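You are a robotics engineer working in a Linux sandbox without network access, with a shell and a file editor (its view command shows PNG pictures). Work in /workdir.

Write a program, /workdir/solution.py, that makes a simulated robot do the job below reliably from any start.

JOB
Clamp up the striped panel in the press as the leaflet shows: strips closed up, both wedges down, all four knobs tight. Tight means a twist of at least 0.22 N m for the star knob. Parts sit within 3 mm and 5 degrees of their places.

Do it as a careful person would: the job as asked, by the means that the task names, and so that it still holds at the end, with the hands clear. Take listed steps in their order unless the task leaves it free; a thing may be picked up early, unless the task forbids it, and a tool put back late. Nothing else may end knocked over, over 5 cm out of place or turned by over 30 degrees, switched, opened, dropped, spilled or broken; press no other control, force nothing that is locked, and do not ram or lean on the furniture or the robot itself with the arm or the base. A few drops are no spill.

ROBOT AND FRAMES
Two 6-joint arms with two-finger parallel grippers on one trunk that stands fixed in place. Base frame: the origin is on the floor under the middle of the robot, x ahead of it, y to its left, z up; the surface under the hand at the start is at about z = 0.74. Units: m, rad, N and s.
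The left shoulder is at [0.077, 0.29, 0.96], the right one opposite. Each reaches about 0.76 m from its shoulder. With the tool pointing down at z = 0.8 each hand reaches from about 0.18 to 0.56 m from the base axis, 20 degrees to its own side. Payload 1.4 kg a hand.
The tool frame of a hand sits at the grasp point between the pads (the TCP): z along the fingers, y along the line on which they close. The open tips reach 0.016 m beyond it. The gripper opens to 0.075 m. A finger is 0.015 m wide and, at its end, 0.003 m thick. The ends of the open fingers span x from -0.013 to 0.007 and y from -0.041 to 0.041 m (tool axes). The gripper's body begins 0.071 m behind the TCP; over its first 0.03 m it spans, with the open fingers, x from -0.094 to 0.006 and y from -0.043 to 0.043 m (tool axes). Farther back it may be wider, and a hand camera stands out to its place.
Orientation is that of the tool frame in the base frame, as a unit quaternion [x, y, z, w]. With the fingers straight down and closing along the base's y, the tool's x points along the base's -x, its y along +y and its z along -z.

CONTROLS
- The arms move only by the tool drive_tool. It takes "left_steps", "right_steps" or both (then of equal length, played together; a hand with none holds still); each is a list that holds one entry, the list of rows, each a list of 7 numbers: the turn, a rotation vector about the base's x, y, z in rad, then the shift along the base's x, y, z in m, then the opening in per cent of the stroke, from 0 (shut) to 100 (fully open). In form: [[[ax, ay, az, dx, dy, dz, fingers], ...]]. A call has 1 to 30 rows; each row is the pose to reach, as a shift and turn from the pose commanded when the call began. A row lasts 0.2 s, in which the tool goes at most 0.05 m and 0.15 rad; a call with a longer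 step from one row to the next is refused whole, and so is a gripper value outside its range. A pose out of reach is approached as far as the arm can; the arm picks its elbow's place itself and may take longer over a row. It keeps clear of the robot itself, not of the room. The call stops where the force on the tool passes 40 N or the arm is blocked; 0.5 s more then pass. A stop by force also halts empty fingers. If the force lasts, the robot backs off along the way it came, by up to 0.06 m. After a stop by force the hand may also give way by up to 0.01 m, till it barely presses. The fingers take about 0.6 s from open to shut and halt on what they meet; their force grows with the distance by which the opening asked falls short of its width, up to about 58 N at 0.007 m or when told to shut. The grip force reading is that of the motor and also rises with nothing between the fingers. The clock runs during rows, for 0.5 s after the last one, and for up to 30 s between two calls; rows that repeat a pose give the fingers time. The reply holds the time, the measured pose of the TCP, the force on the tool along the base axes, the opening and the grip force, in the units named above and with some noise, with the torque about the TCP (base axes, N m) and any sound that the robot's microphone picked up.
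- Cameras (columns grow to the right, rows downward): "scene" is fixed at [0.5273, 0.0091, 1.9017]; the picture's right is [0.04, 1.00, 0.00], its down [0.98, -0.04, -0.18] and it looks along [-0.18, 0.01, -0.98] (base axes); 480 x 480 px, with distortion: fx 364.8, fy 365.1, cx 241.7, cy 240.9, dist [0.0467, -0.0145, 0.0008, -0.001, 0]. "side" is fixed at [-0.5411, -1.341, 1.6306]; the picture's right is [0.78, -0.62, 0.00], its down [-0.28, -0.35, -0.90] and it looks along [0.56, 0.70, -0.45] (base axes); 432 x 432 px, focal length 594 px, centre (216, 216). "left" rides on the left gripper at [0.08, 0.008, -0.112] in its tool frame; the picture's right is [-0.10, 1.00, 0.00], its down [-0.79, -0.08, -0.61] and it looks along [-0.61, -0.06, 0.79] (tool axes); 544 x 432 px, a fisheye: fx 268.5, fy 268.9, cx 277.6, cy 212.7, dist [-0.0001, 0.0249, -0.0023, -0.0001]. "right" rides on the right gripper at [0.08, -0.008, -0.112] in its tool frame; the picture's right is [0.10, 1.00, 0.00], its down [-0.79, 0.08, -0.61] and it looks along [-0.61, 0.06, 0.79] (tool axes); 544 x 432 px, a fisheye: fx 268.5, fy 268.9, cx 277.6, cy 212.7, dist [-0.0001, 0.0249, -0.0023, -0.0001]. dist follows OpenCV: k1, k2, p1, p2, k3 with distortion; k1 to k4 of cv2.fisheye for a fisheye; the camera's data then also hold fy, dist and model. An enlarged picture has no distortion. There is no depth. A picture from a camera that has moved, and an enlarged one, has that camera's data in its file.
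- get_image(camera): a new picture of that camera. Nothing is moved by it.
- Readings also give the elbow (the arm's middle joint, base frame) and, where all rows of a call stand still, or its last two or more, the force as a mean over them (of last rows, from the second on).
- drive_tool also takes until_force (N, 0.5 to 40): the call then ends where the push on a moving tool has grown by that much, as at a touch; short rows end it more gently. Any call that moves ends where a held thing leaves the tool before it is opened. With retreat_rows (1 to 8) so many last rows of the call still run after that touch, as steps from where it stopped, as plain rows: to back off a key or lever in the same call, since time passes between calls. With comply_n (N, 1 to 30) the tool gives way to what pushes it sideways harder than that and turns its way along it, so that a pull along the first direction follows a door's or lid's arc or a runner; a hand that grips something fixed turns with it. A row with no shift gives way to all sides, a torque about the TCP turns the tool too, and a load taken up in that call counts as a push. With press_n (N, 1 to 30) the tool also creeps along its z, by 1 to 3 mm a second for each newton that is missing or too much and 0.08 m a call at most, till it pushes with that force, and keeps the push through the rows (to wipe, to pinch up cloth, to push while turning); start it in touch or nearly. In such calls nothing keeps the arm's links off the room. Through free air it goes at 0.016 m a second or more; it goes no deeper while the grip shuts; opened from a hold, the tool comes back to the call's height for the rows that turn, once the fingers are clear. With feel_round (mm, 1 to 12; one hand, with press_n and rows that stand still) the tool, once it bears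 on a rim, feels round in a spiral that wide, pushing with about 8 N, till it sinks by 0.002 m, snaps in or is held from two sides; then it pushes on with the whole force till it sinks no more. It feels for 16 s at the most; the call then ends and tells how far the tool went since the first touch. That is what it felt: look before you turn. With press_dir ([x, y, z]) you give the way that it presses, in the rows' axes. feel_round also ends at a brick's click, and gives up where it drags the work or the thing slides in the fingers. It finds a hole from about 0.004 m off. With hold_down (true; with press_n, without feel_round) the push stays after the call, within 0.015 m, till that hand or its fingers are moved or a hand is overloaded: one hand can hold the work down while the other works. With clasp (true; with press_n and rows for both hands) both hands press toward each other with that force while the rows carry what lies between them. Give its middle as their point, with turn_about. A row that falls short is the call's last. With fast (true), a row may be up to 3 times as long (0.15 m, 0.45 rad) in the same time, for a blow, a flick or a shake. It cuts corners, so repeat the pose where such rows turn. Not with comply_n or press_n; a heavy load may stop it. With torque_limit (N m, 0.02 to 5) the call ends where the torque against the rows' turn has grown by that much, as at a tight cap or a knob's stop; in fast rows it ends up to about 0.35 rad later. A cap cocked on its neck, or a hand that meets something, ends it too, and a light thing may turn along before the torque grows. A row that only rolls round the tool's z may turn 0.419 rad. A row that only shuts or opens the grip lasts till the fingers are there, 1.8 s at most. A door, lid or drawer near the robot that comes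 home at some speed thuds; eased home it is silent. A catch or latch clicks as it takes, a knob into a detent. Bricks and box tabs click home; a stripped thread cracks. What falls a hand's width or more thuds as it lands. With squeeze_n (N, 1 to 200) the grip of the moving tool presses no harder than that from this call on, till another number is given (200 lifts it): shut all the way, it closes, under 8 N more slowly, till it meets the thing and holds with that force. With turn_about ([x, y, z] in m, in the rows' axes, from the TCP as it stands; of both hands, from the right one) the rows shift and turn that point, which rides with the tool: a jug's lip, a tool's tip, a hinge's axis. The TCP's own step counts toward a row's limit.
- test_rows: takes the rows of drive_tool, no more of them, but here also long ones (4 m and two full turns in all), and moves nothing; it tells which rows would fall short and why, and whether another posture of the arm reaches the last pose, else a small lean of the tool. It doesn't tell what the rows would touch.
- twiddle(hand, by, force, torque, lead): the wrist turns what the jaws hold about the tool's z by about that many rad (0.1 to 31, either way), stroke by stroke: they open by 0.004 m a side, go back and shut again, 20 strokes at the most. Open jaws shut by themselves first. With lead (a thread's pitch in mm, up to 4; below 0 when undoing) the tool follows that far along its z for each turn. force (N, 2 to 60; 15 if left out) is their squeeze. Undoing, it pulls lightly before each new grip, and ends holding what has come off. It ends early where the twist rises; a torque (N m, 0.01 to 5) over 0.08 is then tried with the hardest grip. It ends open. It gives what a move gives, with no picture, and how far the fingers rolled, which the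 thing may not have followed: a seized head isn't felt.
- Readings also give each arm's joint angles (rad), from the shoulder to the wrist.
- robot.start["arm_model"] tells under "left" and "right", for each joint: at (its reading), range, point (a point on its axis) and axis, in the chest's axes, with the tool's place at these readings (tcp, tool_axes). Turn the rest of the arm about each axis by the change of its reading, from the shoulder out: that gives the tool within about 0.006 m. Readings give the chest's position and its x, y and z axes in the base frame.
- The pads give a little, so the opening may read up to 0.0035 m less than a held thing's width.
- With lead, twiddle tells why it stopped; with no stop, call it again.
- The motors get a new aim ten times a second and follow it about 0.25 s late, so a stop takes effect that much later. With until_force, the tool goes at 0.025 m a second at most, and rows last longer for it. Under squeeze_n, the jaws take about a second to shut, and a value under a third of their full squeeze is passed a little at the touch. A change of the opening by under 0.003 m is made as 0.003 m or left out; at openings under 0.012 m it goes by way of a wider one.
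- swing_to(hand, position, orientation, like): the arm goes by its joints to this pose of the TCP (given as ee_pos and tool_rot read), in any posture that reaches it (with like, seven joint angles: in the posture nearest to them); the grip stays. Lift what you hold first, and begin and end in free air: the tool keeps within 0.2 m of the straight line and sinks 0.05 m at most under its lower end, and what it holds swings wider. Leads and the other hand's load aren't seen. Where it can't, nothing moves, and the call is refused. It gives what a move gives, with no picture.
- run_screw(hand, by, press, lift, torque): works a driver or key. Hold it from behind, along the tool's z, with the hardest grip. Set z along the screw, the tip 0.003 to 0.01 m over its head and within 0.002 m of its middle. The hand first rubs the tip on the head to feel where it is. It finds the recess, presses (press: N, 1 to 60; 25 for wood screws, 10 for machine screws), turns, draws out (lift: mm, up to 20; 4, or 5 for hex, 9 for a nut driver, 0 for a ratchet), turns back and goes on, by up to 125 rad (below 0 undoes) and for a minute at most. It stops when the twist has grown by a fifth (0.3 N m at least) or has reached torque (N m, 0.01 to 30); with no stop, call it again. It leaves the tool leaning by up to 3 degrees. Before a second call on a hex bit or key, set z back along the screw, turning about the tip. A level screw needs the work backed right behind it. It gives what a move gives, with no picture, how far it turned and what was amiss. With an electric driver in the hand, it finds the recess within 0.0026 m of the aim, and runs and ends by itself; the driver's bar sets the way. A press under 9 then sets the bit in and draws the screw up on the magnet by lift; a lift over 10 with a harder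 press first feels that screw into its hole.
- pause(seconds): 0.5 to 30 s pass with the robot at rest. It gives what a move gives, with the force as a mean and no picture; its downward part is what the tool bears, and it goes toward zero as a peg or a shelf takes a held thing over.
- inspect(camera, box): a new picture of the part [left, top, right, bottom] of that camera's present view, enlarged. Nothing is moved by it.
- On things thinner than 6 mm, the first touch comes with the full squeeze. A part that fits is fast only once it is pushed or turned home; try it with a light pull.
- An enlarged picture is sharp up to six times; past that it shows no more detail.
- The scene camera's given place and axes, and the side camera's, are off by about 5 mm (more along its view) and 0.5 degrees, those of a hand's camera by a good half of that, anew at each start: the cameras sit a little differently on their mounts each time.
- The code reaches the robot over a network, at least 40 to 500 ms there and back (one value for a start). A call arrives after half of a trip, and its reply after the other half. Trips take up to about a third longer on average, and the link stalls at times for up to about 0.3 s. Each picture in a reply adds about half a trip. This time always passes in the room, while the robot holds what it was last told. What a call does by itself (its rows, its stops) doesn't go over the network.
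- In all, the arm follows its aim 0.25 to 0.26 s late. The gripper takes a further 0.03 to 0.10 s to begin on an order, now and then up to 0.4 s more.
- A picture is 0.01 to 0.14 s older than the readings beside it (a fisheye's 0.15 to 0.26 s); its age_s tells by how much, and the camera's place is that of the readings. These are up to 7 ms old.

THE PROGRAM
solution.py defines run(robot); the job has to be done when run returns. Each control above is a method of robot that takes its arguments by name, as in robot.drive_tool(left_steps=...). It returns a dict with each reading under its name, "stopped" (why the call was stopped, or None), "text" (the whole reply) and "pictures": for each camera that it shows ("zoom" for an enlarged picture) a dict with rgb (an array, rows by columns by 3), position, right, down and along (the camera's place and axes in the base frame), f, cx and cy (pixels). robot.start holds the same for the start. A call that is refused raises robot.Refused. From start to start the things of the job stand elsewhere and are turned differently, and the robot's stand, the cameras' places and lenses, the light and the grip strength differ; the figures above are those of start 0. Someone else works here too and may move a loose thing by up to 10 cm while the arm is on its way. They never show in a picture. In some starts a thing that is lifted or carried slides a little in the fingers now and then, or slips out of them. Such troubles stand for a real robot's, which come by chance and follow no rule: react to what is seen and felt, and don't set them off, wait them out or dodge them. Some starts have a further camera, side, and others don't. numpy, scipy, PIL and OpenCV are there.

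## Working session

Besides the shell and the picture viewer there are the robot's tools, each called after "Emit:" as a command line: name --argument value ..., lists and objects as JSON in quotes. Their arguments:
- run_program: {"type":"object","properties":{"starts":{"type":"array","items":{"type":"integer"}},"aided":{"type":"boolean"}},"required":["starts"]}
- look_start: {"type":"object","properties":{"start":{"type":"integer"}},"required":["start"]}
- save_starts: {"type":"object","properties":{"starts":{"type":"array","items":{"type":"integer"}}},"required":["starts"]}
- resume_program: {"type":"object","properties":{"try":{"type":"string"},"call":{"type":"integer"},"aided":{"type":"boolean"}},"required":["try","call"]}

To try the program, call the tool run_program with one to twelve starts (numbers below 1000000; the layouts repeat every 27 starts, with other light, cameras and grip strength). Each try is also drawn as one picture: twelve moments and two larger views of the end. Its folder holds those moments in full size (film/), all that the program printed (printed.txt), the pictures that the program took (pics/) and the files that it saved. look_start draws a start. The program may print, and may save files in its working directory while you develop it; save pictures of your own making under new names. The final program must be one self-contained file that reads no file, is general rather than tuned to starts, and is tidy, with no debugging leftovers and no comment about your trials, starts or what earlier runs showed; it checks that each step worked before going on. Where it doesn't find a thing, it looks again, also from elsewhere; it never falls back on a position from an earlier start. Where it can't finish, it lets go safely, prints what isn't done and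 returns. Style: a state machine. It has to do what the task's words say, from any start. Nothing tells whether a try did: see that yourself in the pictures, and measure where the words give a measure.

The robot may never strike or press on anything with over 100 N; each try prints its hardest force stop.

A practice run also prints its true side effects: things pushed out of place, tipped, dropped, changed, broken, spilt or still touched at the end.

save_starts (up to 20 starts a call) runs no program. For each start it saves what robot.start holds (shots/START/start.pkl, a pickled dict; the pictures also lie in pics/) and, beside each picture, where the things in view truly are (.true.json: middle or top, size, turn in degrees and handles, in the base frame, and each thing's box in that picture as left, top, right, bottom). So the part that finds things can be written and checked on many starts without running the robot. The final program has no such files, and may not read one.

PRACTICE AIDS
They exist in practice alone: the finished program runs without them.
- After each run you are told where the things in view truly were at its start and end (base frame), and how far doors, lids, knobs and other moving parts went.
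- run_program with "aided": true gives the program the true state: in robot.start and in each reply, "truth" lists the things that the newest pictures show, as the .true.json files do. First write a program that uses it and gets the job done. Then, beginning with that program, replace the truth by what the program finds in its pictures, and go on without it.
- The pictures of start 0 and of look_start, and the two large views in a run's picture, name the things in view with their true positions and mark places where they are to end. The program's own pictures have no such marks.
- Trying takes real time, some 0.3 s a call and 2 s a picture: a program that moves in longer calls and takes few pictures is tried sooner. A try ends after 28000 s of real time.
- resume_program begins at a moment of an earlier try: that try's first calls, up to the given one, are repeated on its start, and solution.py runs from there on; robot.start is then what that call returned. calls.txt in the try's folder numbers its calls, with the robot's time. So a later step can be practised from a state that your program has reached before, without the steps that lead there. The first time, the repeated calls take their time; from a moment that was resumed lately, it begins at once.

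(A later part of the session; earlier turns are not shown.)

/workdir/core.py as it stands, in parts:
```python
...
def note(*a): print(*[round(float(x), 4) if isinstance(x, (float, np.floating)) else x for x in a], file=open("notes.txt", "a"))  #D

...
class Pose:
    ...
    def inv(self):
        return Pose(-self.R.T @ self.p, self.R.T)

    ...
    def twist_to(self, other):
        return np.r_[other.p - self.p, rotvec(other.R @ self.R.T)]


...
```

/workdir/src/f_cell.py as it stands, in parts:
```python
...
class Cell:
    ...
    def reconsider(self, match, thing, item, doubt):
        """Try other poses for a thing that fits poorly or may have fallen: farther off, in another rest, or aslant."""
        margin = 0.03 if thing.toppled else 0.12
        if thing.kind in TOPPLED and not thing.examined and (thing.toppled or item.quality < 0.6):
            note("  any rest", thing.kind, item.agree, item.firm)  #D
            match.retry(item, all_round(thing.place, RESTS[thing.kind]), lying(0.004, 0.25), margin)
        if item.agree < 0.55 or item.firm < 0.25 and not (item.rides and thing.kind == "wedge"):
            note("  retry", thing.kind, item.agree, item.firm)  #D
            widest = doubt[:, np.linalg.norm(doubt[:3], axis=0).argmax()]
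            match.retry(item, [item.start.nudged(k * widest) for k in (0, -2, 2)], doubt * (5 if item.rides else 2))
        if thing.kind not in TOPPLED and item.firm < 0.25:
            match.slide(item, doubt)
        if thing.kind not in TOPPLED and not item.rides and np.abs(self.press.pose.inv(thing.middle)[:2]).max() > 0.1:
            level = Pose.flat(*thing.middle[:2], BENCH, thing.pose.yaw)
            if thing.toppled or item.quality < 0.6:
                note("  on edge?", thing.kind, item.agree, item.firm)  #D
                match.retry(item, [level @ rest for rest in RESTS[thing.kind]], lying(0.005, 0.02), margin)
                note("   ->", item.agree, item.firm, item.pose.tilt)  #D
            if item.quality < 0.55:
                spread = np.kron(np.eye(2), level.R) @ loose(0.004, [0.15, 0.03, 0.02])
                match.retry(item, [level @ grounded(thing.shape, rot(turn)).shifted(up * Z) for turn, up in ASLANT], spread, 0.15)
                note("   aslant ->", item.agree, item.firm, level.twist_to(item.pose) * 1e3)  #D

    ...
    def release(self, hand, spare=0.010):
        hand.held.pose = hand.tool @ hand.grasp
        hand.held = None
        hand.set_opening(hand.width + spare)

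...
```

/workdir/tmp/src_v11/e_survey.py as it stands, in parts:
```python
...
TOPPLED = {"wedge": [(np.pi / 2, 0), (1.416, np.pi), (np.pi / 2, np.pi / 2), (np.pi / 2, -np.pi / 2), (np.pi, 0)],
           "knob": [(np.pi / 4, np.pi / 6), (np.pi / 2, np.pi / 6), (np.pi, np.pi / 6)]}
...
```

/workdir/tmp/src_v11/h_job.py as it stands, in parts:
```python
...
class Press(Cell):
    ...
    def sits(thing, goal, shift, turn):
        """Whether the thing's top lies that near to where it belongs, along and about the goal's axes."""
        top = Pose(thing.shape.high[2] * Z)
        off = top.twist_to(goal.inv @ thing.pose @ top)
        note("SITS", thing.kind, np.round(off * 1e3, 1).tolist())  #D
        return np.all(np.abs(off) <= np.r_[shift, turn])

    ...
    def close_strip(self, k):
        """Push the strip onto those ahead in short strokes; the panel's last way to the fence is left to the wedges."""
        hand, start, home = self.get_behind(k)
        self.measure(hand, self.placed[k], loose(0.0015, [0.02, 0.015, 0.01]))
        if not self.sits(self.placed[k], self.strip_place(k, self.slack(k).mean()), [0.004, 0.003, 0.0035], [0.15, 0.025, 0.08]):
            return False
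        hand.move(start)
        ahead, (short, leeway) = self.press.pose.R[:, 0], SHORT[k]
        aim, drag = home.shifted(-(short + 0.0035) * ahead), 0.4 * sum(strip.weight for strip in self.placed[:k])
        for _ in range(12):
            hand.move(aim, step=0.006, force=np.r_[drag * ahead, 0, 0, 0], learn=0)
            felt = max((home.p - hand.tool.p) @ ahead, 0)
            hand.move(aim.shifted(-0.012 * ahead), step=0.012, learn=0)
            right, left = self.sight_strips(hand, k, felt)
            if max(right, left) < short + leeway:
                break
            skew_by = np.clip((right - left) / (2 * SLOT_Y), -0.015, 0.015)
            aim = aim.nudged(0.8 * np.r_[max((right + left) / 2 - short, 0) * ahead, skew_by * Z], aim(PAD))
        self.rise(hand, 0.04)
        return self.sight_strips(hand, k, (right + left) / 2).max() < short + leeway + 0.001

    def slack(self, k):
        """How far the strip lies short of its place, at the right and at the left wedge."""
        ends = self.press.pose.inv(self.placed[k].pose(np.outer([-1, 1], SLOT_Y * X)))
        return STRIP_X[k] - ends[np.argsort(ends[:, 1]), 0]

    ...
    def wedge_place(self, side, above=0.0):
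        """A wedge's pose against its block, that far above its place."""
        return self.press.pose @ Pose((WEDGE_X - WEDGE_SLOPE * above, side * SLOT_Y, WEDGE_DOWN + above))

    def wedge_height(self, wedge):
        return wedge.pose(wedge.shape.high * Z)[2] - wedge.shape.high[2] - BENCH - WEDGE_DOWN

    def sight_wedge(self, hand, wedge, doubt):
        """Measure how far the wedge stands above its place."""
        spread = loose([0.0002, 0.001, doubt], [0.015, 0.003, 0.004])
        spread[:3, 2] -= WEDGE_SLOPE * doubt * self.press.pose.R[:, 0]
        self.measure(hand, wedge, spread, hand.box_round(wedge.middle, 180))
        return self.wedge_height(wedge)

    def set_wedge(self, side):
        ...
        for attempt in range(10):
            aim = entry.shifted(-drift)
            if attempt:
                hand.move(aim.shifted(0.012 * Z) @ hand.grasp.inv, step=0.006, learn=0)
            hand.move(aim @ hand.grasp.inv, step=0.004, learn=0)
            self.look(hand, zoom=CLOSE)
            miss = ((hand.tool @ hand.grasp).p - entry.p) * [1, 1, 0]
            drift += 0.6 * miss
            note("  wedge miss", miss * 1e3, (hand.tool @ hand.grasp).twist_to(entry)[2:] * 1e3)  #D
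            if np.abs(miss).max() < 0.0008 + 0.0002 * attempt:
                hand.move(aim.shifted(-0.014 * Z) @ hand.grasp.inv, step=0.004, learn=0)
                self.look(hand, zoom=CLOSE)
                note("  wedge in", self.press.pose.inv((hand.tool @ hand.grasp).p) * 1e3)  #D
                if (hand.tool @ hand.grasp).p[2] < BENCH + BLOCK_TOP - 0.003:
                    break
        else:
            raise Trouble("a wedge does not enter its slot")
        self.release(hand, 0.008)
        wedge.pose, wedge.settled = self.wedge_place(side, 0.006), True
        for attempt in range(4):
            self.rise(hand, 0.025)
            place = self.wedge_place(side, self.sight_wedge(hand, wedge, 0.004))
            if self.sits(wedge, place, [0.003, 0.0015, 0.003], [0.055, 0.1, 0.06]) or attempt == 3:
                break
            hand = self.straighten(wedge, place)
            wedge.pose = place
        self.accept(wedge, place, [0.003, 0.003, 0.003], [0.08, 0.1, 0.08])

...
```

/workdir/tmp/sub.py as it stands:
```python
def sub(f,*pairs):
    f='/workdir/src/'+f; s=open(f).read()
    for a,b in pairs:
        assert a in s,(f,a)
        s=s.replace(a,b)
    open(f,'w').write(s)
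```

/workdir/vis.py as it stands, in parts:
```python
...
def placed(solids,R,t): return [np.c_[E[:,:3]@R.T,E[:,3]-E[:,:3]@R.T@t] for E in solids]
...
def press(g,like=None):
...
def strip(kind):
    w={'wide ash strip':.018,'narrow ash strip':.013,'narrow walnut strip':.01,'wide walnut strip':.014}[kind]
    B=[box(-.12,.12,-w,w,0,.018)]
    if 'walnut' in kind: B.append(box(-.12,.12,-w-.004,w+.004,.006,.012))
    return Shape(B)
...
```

```bash
cd /workdir; for s in 439 441 437 438; do echo == $s; awk '/^STATE SET_WEDGE/{p=1} /^STATE DRIVE/{p=0} p' runs/065_start$s/notes.txt | grep -E 'STATE|FETCH|wedge miss|wedge in|SITS|grasp change|^move' | awk '/wedge miss/{p=1} /STATE/{p=0;print} /FETCH/{print} p' | cut -c1-210 | sed -E 's/([0-9]\.[0-9]{2})[0-9]+/\1/g; s/  +/ /g; s/dq \[[^]]*\]//' | head -44; done
```

```text
== 439
STATE SET_WEDGE 268 453.4
FETCH wedge right lean 0.15 cost 0 0 [ 0.48 -0.39 0.74] 0.0 direct
 wedge miss [-0.65 -0.86 -0. ] [ 1.51 4.11 -4.95 4.81]
move right 3  dp [ 0.06 -0.03 -0.58] F [-1.4 -1. -1.3] [-0.03 -0.1 -0.01] w 0.02
move right 3  dp [-0.6 -0.72 -1.36] F [-0.1 -0.3 0.8] [ 0.01 0.07 -0.04] w 0.02
 grasp change [ 0.14 0.02 -0.29 -0.79 7.48 0.01]
 wedge miss [-1.24 0.22 -0. ] [ 1.6 3.32 -14.92 -0.47]
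move right 3  dp [-0.61 -0.22 -0.49] F [ 0.6 0.4 -3.4] [ 0.08 -0.04 0.02] w 0.02
move right 3  dp [-0.48 -0.67 -1.37] F [-0.1 0.3 1.8] [ 0. 0.03 -0.02] w 0.02
 grasp change [ 0.05 0.02 -0.1 -0.57 0.29 -0.11]
 wedge miss [ 0.65 -1.21 -0. ] [ 1.31 6.16 -6.33 -0.74]
move right 3  dp [ 0.55 0.28 -0.11] F [ 0.8 0.1 -1.7] [ 0. -0.05 0.02] w 0.02
move right 3  dp [-0.34 -1.06 -1.34] F [2. 1.8 0.5] [-0.01 0.01 0.06] w 0.02
 grasp change [ 0.02 0.03 -0.07 -0.92 -0.23 -0.03]
 wedge miss [-0.02 0.35 -0. ] [ 1.55 1.13 -3.15 -0.28]
move right 4  dp [ 0.13 -0.38 -0.83] F [0. 0.4 0.5] [0.01 0.09 0.02] w 0.02
 grasp change [ 0.82 0.07 0.03 -2.08 16.45 -0.12]
 wedge in [-101.2 -99.24 39.13]
move right 3  dp [ 0.45 -0.78 0.47] F [-2.2 -0.1 -1.9] [ 0.05 -0.06 -0.03] w 0.03
SITS wedge [-0.2, 1.3, 0.0, -0.4, -0.9, -1.1]
SITS wedge [-0.2, 1.3, 0.0, -0.4, -0.9, -1.1]
STATE SET_WEDGE 321 527.0
FETCH wedge right lean 0.6 cost 0.38 0 [ 0.63 -0.33 0.74] 0.0 (array([ 0.47, -0.4 , 0.74]), 0.0)
FETCH wedge right lean 0.15 cost 0 0.61 [ 0.47 -0.4 0.74] 0.0 direct
 wedge miss [-0.33 -2.1 -0. ] [ 4.36 3.97 -9.6 -0.99]
move right 3  dp [ 0.56 -1.64 -2.99] F [-0.7 0.3 -1.8] [0.09 0. 0.03] w 0.02
move right 3  dp [-0.05 -1.78 -3.5 ] F [ 0. -1.7 0.6] [0. 0.05 0.02] w 0.02
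 grasp change [ 0.06 0.01 -0.14 -0.56 -0.24 -0.27]
 wedge miss [ 0.06 0.31 -0. ] [ 2.9 -0.93 1.39 -2.16]
move right 3  dp [-0.19 0.07 0.58] F [ 1.4 -0.1 2. ] [-0.07 0.11 0.03] w 0.02
 grasp change [ 0.77 0.07 0.11 -1.78 16.5 -0.16]
 wedge in [-101.14 101.31 39.66]
move right 3  dp [-0.66 -0.81 -1.23] F [-2.2 -1.7 -2.5] [ 0.09 -0.02 0.03] w 0.03
SITS wedge [-0.3, 0.3, -0.0, 18.0, -0.8, 2.7]
SITS wedge [-0.3, 0.3, -0.0, 18.0, -0.8, 2.7]
== 441
STATE SET_WEDGE 311 588.2
FETCH wedge right lean 0.84 cost 0.48 1.27 [ 0.73 -0.44 0.74] 0.0 direct
 wedge miss [-1.63 -0.71 -0. ] [ 1.32 4.12 -6.58 -1.08]
move right 3  dp [ 0.53 -0.62 2.35] F [ 1.1 0.3 -4.3] [ 0.07 -0.11 0.04] w 0.02
move right 4  dp [-0.83 -0.58 -1.63] F [ 0.7 -0.6 2.4] [0.01 0.08 0.06] w 0.02
 grasp change [-0.02 0.02 0.01 -0.38 -0.56 0.27]
 wedge miss [ 0.14 -0.82 -0. ] [ 1.5 4.93 -0.53 0.8 ]
move right 4  dp [-1.3 -0.29 -0.51] F [-1.2 0. 1.6] [-0.06 0.04 -0.01] w 0.02
 grasp change [ 0.33 -0. 1.03 -0.1 -12.52 -0.06]
 wedge in [-101.23 -99.65 38.26]
move right 3  dp [0.06 0.16 1.51] F [-0.2 -1.5 -4. ] [ 0.14 -0.03 0.02] w 0.03
SITS wedge [0.0, -0.3, 0.0, -0.9, 0.1, 0.0]
SITS wedge [0.0, -0.3, 0.0, -0.9, 0.1, 0.0]
STATE SET_WEDGE 356 660.7
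FETCH wedge right lean 0.6 cost 0.41 0 [ 0.67 -0.17 0.74] 0.0 (array([ 0.57, -0.25, 0.74]), 0.0)
FETCH wedge right lean 0.15 cost 0.27 0 [ 0.58 -0.25 0.74] 0.0 direct
 wedge miss [-0.66 -0.35 0. ] [-0.4 2.83 -1.03 -0.06]
move right 4  dp [-0.22 0.07 0.36] F [1.1 0.6 1.7] [-0.03 0. 0. ] w 0.02
 grasp change [ 0.15 -0.04 -0.21 0.02 0.58 -0.14]
 wedge in [-101.29 100.3 40.17]
move right 3  dp [ 0. -0.19 -1.17] F [-0.3 0.8 -2.5] [-0.01 -0.05 0. ] w 0.03
SITS wedge [-0.3, -2.0, 0.0, 50.6, -1.2, 3.8]
move right 4  dp [0.48 0.22 1.31] F [-0.7 -0.6 2.1] [-0.05 0.06 0. ] w 0.04
move right 2  dp [-1.01 0.42 0.68] F [1.7 1.8 1. ] [-0.11 0.01 0.02] w 0.04
move right 3  dp [0.4 0.36 0.29] F [-0.6 0.3 1.7] [0.02 0.03 0.01] w 0.04
move right 3  dp [ 0.32 -1.28 -1.19] F [-0.8 -1.5 -0.1] [ 0.01 -0.02 0. ] w 0.04
SITS wedge [-0.0, -0.8, -0.0, 15.2, -0.1, -0.1]
SITS wedge [-0.0, -0.8, -0.0, 15.2, -0.1, -0.1]
== 437
STATE SET_WEDGE 284 456.0
FETCH wedge right lean 0.3 cost 0.52 0 [ 0.61 -0.28 0.74] 0.0 direct
 wedge miss [-2. -0.33 -0. ] [ 2.46 4.42 -9.19 1.78]
move right 3  dp [-0.51 0.75 0.08] F [-0.2 0.5 -2.1] [-0.03 -0.09 0. ] w 0.02
move right 4  dp [-0.2 -0.91 -1.08] F [0.7 1. 0.7] [0.01 0.08 0.02] w 0.02
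 grasp change [-0.2 -0.03 0.45 0.71 -8.05 0.75]
 wedge miss [ 1.29 -1.24 -0. ] [1.42 5.17 5.04 1.43]
move right 3  dp [1.56 1.02 0.43] F [ 2.2 -0.4 -2. ] [-0.01 -0.03 0.02] w 0.02
move right 4  dp [-0.83 0.54 -1.37] F [0.2 1.3 1.5] [-0.05 0.07 -0.04] w 0.02
 grasp change [-0.01 -0. 0.01 0.09 -0.33 0.42]
 wedge miss [-0.77 1.59 -0. ] [ 1.51 -3.6 -6.4 0.67]
move right 3  dp [0.42 0.29 0.33] F [-0.4 0.8 -2.7] [ 0.06 -0.08 -0.03] w 0.02
move right 4  dp [-0.9 -0.35 -0.78] F [-0.1 -1.5 2.3] [0. 0.1 0.06] w 0.02
 grasp change [-0.01 -0.01 0.04 0.43 0.18 0.28]
 wedge miss [ 0.17 -0.7 -0. ] [ 0.77 0.38 -2.92 1.1 ]
move right 4  dp [-0.4 -0.28 -1.11] F [ 0.9 -1.1 0.9] [-0.02 0.03 0.03] w 0.02
 grasp change [ 0.5 -0.01 -0.25 -0.26 7.2 -0.19]
 wedge in [-101.55 -100.28 39.11]
move right 3  dp [0.46 0.26 0.34] F [ 0.3 0.8 -2.4] [ 0.03 -0.04 0.01] w 0.03
SITS wedge [-0.1, 0.3, 0.0, -3.6, -0.7, -0.1]
SITS wedge [-0.1, 0.3, 0.0, -3.6, -0.7, -0.1]
STATE SET_WEDGE 334 519.3
FETCH wedge right lean 1.05 rough cost 0.76 0 [ 0.79 -0.3 0.74] 0.0 (array([ 0.37, -0.3 , 0.74]), 0.0)
STATE RECOVER 350 547.6
STATE SURVEY 353 554.2
STATE SET_WEDGE 365 563.5
FETCH wedge right lean 0.99 cost 2.03 1.94 [ 0.79 -0.3 0.74] 0.0 (array([ 0.52, -0.25, 0.74]), 0.0)
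STATE RECOVER 375 594.3
STATE SURVEY 377 594.3
STATE SET_WEDGE 389 603.4
FETCH wedge right lean 0.99 cost 2.12 1.94 [ 0.79 -0.3 0.74] 0.0 (array([ 0.52, -0.25, 0.74]), 0.0)
FETCH wedge right lean 1.05 rough cost 0.88 1.30 [ 0.8 -0.3 0.79] 3.1 (array([ 0.32, -0.25, 0.79]), 3.1)
FETCH wedge right lean -0.6 cost 0 1.39 [ 0.32 -0.25 0.79] 3.1 (array([ 0.35, -0.32, 0.75]), 1.6)
STATE RECOVER 422 697.2
STATE SURVEY 425 699.3
STATE SET_WEDGE 436 704.1
FETCH wedge right lean 0.15 cost 0 0 [ 0.32 -0.25 0.74] 0.0 (array([ 0.32, -0.25, 0.74]), 0.0)
FETCH wedge right lean 0.15 cost 0 0 [ 0.32 -0.25 0.74] 0.0 direct
 wedge miss [1.01 0.74 0. ] [-2.2 0.63 8.67 -2.79]
move right 2  dp [-0.98 -0.78 -5.06] F [-0.5 0.7 -1.3] [-0.04 -0.01 0.04] w 0.02
move right 2  dp [0.41 0.61 0.11] F [-0.2 0.3 0.3] [-0.09 0.03 0.04] w 0.02
 grasp change [-0. -0.05 -0.01 1.55 -0.12 0.27]
 wedge miss [ 0.7 -0.39 -0. ] [ 0.01 -1.16 4.04 1.71]
move right 4  dp [1.08 0.56 2.39] F [-0.1 -0.6 0.6] [-0.04 0. 0.03] w 0.02
== 438
STATE SET_WEDGE 317 630.6
FETCH wedge right lean 0.15 cost 0.20 0 [ 0.56 -0.27 0.74] 0.0 direct
 wedge miss [ 0.01 0.18 -0. ] [ 1.07 -1.64 1.34 -1.93]
move right 4  dp [ 0.91 0.61 -0.3 ] F [-0.5 -0.9 2. ] [0.01 0.1 0.03] w 0.02
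 grasp change [ 1.18 0.22 -0.97 -5.18 13.19 -1.12]
 wedge in [-100.67 -98.96 40.45]
move right 3  dp [ 0.64 -0.17 -0.46] F [ 0.1 0.7 -1.7] [ 0.03 -0.05 -0.05] w 0.03
SITS wedge [-0.1, -0.2, 0.0, 10.2, -0.4, -1.0]
SITS wedge [-0.1, -0.2, 0.0, 10.2, -0.4, -1.0]
STATE SET_WEDGE 356 700.3
FETCH wedge right lean 0.45 cost 0.49 1.03 [ 0.65 -0.32 0.74] 0.0 (array([ 0.52, -0.25, 0.74]), 0.0)
FETCH wedge right lean 0.45 cost 0 0.37 [ 0.52 -0.25 0.74] 0.0 direct
 wedge miss [-1.58 -2.14 -0. ] [ 5.71 12.03 -6.91 1.98]
move right 4  dp [0.6 0.87 1.59] F [ 3.7 3.8 -0.7] [ 0.03 0.01 -0.03] w 0.02
move right 4  dp [-0.14 0.42 -0.06] F [ 0.5 -0.5 1. ] [-0.07 0.03 0.06] w 0.02
 grasp change [ 0.7 0.05 -0.2 -1.13 13.47 0.42]
 wedge miss [0.23 1.49 0. ] [ -0.14 -2.33 -11.63 2.59]
move right 2  dp [-0.19 -1.6 -3.08] F [ 4.6 4.2 -1.9] [ 0.04 0.03 -0.06] w 0.02
move right 3  dp [0.23 0.97 2.1 ] F [ 0.4 -0.3 0. ] [-0.05 0.03 0.03] w 0.02
 grasp change [-0.11 0.03 0.09 -0.46 -1.07 0.28]
 wedge miss [0.93 1.72 0. ] [-1.8 -4.92 2.87 -0.21]
move right 2  dp [-1.52 -0.4 -5. ] F [ 3.8 4.3 -2. ] [ 0.15 -0.1 -0.01] w 0.02
move right 2  dp [0.37 1.55 2.79] F [-2. -2.7 0.5] [-0.01 0.03 0. ] w 0.02
 grasp change [-0.04 0.02 0.05 -0.33 -0.18 0.21]
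 wedge miss [1.78 0.52 0. ] [-3.11 -5.87 5.85 0.15]
move right 2  dp [-0.75 -1.76 -5.19] F [ 0.1 -0.4 -2.5] [ 0.01 -0.02 0.03] w 0.02
move right 2  dp [1.12 1.2 2.43] F [-0.7 -0.5 1.9] [-0.08 0.06 -0.02] w 0.02
 grasp change [ 0.04 -0. -0.04 0.15 0.18 0.18]
 wedge miss [-0.86 1.48 0. ] [-2.05 -6.39 1.73 -3.71]
move right 5  dp [-0.21 0.49 0.27] F [ 0.1 -0.3 0.5] [-0.02 0.06 0.08] w 0.02
 grasp change [ 0.14 0. -0.1 -0.35 1.85 0.22]
 wedge in [-100.92 99.02 40.23]
move right 3  dp [ 0.17 -0.84 -1.2 ] F [-0.1 -0.7 -2. ] [ 0.11 -0.02 -0.02] w 0.03
SITS wedge [-0.3, -2.2, 0.0, 23.4, -3.4, 1.7]
move right 6  dp [-2.15 3.39 1.27] F [-0.4 -0.3 0.7] [-0.07 0.04 0.02] w 0.04
move right 3  dp [ 0.11 -1.22 -0.74] F [ 0. -0.5 1.1] [-0.06 0.02 -0.01] w 0.04
move right 2  dp [ 0.89 -1.54 -0.58] F [0.5 0. 2. ] [-0.06 0.09 -0.02] w 0.04
move right 3  dp [-0.62 -0.75 -1.62] F [ 0.5 1.4 -1.1] [ 0.03 -0.05 0. ] w 0.04
SITS wedge [-0.0, 0.4, 0.0, -16.4, -0.8, -0.5]
SITS wedge [-0.0, 0.4, 0.0, -16.4, -0.8, -0.5]
```

```bash
cd /workdir; cat tmp/main_dev.py; for s in 439 441; do grep -nE '^TRUTH|^STATE (SET_W|DRIVE|SET_BAR)' runs/065_start$s/notes.txt | cut -c1-420 | head -12; done; cat src/e_dev.py
```

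```text
import sys; sys.path.insert(0,'/workdir/frozen'); import core; sys.path.insert(0,'/workdir')
from dev import *
def run(robot):
    f='/workdir/tmp/resume.txt'; DEV.halt=open('/workdir/tmp/halt.txt').read().split(); DEV.report=['DRIVE_WEDGES','SET_BAR','CHECK']
    with suppress(Halt):
        if os.path.exists(f):
            path,*state=open(f).read().split(); os.remove(f); job=restore(robot,path); job.troubles=[]
            job.run(State[state[0]] if state else next(iter(job.steps_left())))
        else: Job(Counted(robot)).run()
421:STATE SET_WEDGE 268 453.4
482:STATE SET_WEDGE 321 527.0
544:STATE DRIVE_WEDGES 374 601.1
545:TRUTH  st[89,0,41] st[61,1,41] st[38,0,41] st[11,0,41] st[-16,0,41] st[-39,0,41] st[-67,-1,41] we[-98,-98,47] we[-99,101,50]
561:STATE SET_BAR 391 629.5
562:TRUTH  st[89,0,41] st[61,1,41] st[38,-1,41] st[11,-1,41] st[-16,0,41] st[-39,0,41] st[-67,-1,41] we[-98,-98,46] we[-98,101,47]
598:STATE SET_BAR 424 679.8
599:TRUTH  ba[0,-56,60] st[89,0,41] st[61,1,41] st[38,-1,41] st[11,-1,41] st[-16,0,41] st[-39,0,41] st[-67,-1,41] we[-98,-98,46] we[-98,101,47]
1263:TRUTH  ba[0,55,60] ba[0,-55,60] kn[121,55,81] kn[121,-55,81] kn[-121,55,81] kn[-121,-55,81] st[90,0,41] st[62,1,41] st[39,0,41] st[12,-1,41] st[-15,0,41] st[-38,0,41] st[-66,-1,41] we[-98,-98,45] we[-98,101,46]
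1108:STATE SET_WEDGE 311 588.2
1160:STATE SET_WEDGE 356 660.7
1229:STATE DRIVE_WEDGES 419 754.1
1230:TRUTH  st[89,0,41] st[61,1,41] st[38,1,41] st[11,0,41] st[-16,0,41] st[-39,0,41] st[-67,-1,41] we[-98,-99,44] we[-99,100,51]
1276:STATE SET_BAR 465 812.4
1277:TRUTH  st[90,-1,41] st[62,1,41] st[39,1,41] st[12,0,41] st[-15,-1,41] st[-38,0,41] st[-66,-1,41] we[-98,100,46] we[-98,-99,43]
1306:STATE SET_BAR 489 848.5
1307:TRUTH  ba[-1,-55,60] st[90,-1,41] st[62,1,41] st[39,1,41] st[12,0,41] st[-15,-1,41] st[-38,0,41] st[-66,-1,41] we[-98,100,46] we[-98,-99,43]
1925:TRUTH  ba[0,55,60] ba[-1,-55,60] kn[121,-55,81] kn[121,55,81] kn[-121,-55,81] kn[-121,55,81] st[90,0,41] st[62,1,41] st[39,1,41] st[12,0,41] st[-15,-1,41] st[-38,0,41] st[-66,-1,41] we[-98,100,45] we[-98,-99,43]
class DEV:  #D
    n = 0  #D
    hook = staticmethod(lambda job, state: None)  #D
    @staticmethod  #D
    def show(m):  #D
        import dev  #D
        DEV.n += 1; note("  pic", DEV.n)  #D
        cv2.imwrite(f"m{DEV.n:03d}.jpg", dev.grid([dev.draw(m, k, 1.5) for k in range(len(m.views))], len(m.views))[..., ::-1], [1, 85])  #D
```

```bash
cd /workdir/tmp; python - <<'E'
from sub import sub
sub('h_job.py',
("0.4 * sum(strip.weight for strip in self.placed[:k])","0.2 * sum(strip.weight for strip in self.placed[:k])"),
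("""            note("  wedge miss", miss * 1e3, (hand.tool @ hand.grasp).twist_to(entry)[2:] * 1e3)  #D
""","""            note("  wedge miss", miss * 1e3, (hand.tool @ hand.grasp).twist_to(entry)[2:] * 1e3, "SLACK", self.slack(6) * 1e3)  #D
"""),
("""                note("  wedge in", self.press.pose.inv((hand.tool @ hand.grasp).p) * 1e3)  #D
""","""                note("  wedge in", self.press.pose.inv((hand.tool @ hand.grasp).p) * 1e3, "SLACK", self.slack(6) * 1e3)  #D
"""),
("""        self.release(hand, 0.008)
        wedge.pose, wedge.settled = self.wedge_place(side, 0.006), True
""","""        self.release(hand, 0.008)
        wedge.pose, wedge.settled = self.wedge_place(side, 0.006), True
        note("  wedge let go", self.sight_wedge(hand, wedge, 0.004) * 1e3, "SLACK", self.slack(6) * 1e3)  #D
"""),
("""            if self.sits(wedge, place, [0.003, 0.0015, 0.003], [0.055, 0.1, 0.06]) or attempt == 3:
""","""            note("  wedge stands", self.wedge_height(wedge) * 1e3, "SLACK", self.slack(6) * 1e3)  #D
            if self.sits(wedge, place, [0.003, 0.0015, 0.003], [0.055, 0.1, 0.06]) or attempt == 3:
"""))
sub('f_cell.py',("if thing.kind not in TOPPLED and item.firm < 0.25:\n            match.slide","if thing.kind not in TOPPLED and item.firm < 0.4:\n            match.slide"))
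E
cd ..; grep -n "def doubt" -A8 src/e_survey.py; echo DRIVE_WEDGES > tmp/halt.txt; ./freeze.sh
```

```text
44:    def doubt(self):
45-        """How far off its pose may be; less once a hand's camera has sighted it."""
46-        return lying(0.001, 0.0003 / self.shape.radius + 0.003) * (1 if self.sighted else 2.5) if self.weight else FIXED
47-
48-    @property
49-    def middle(self):
50-        return self.pose(self.shape.middle)
51-
52-    @property
```

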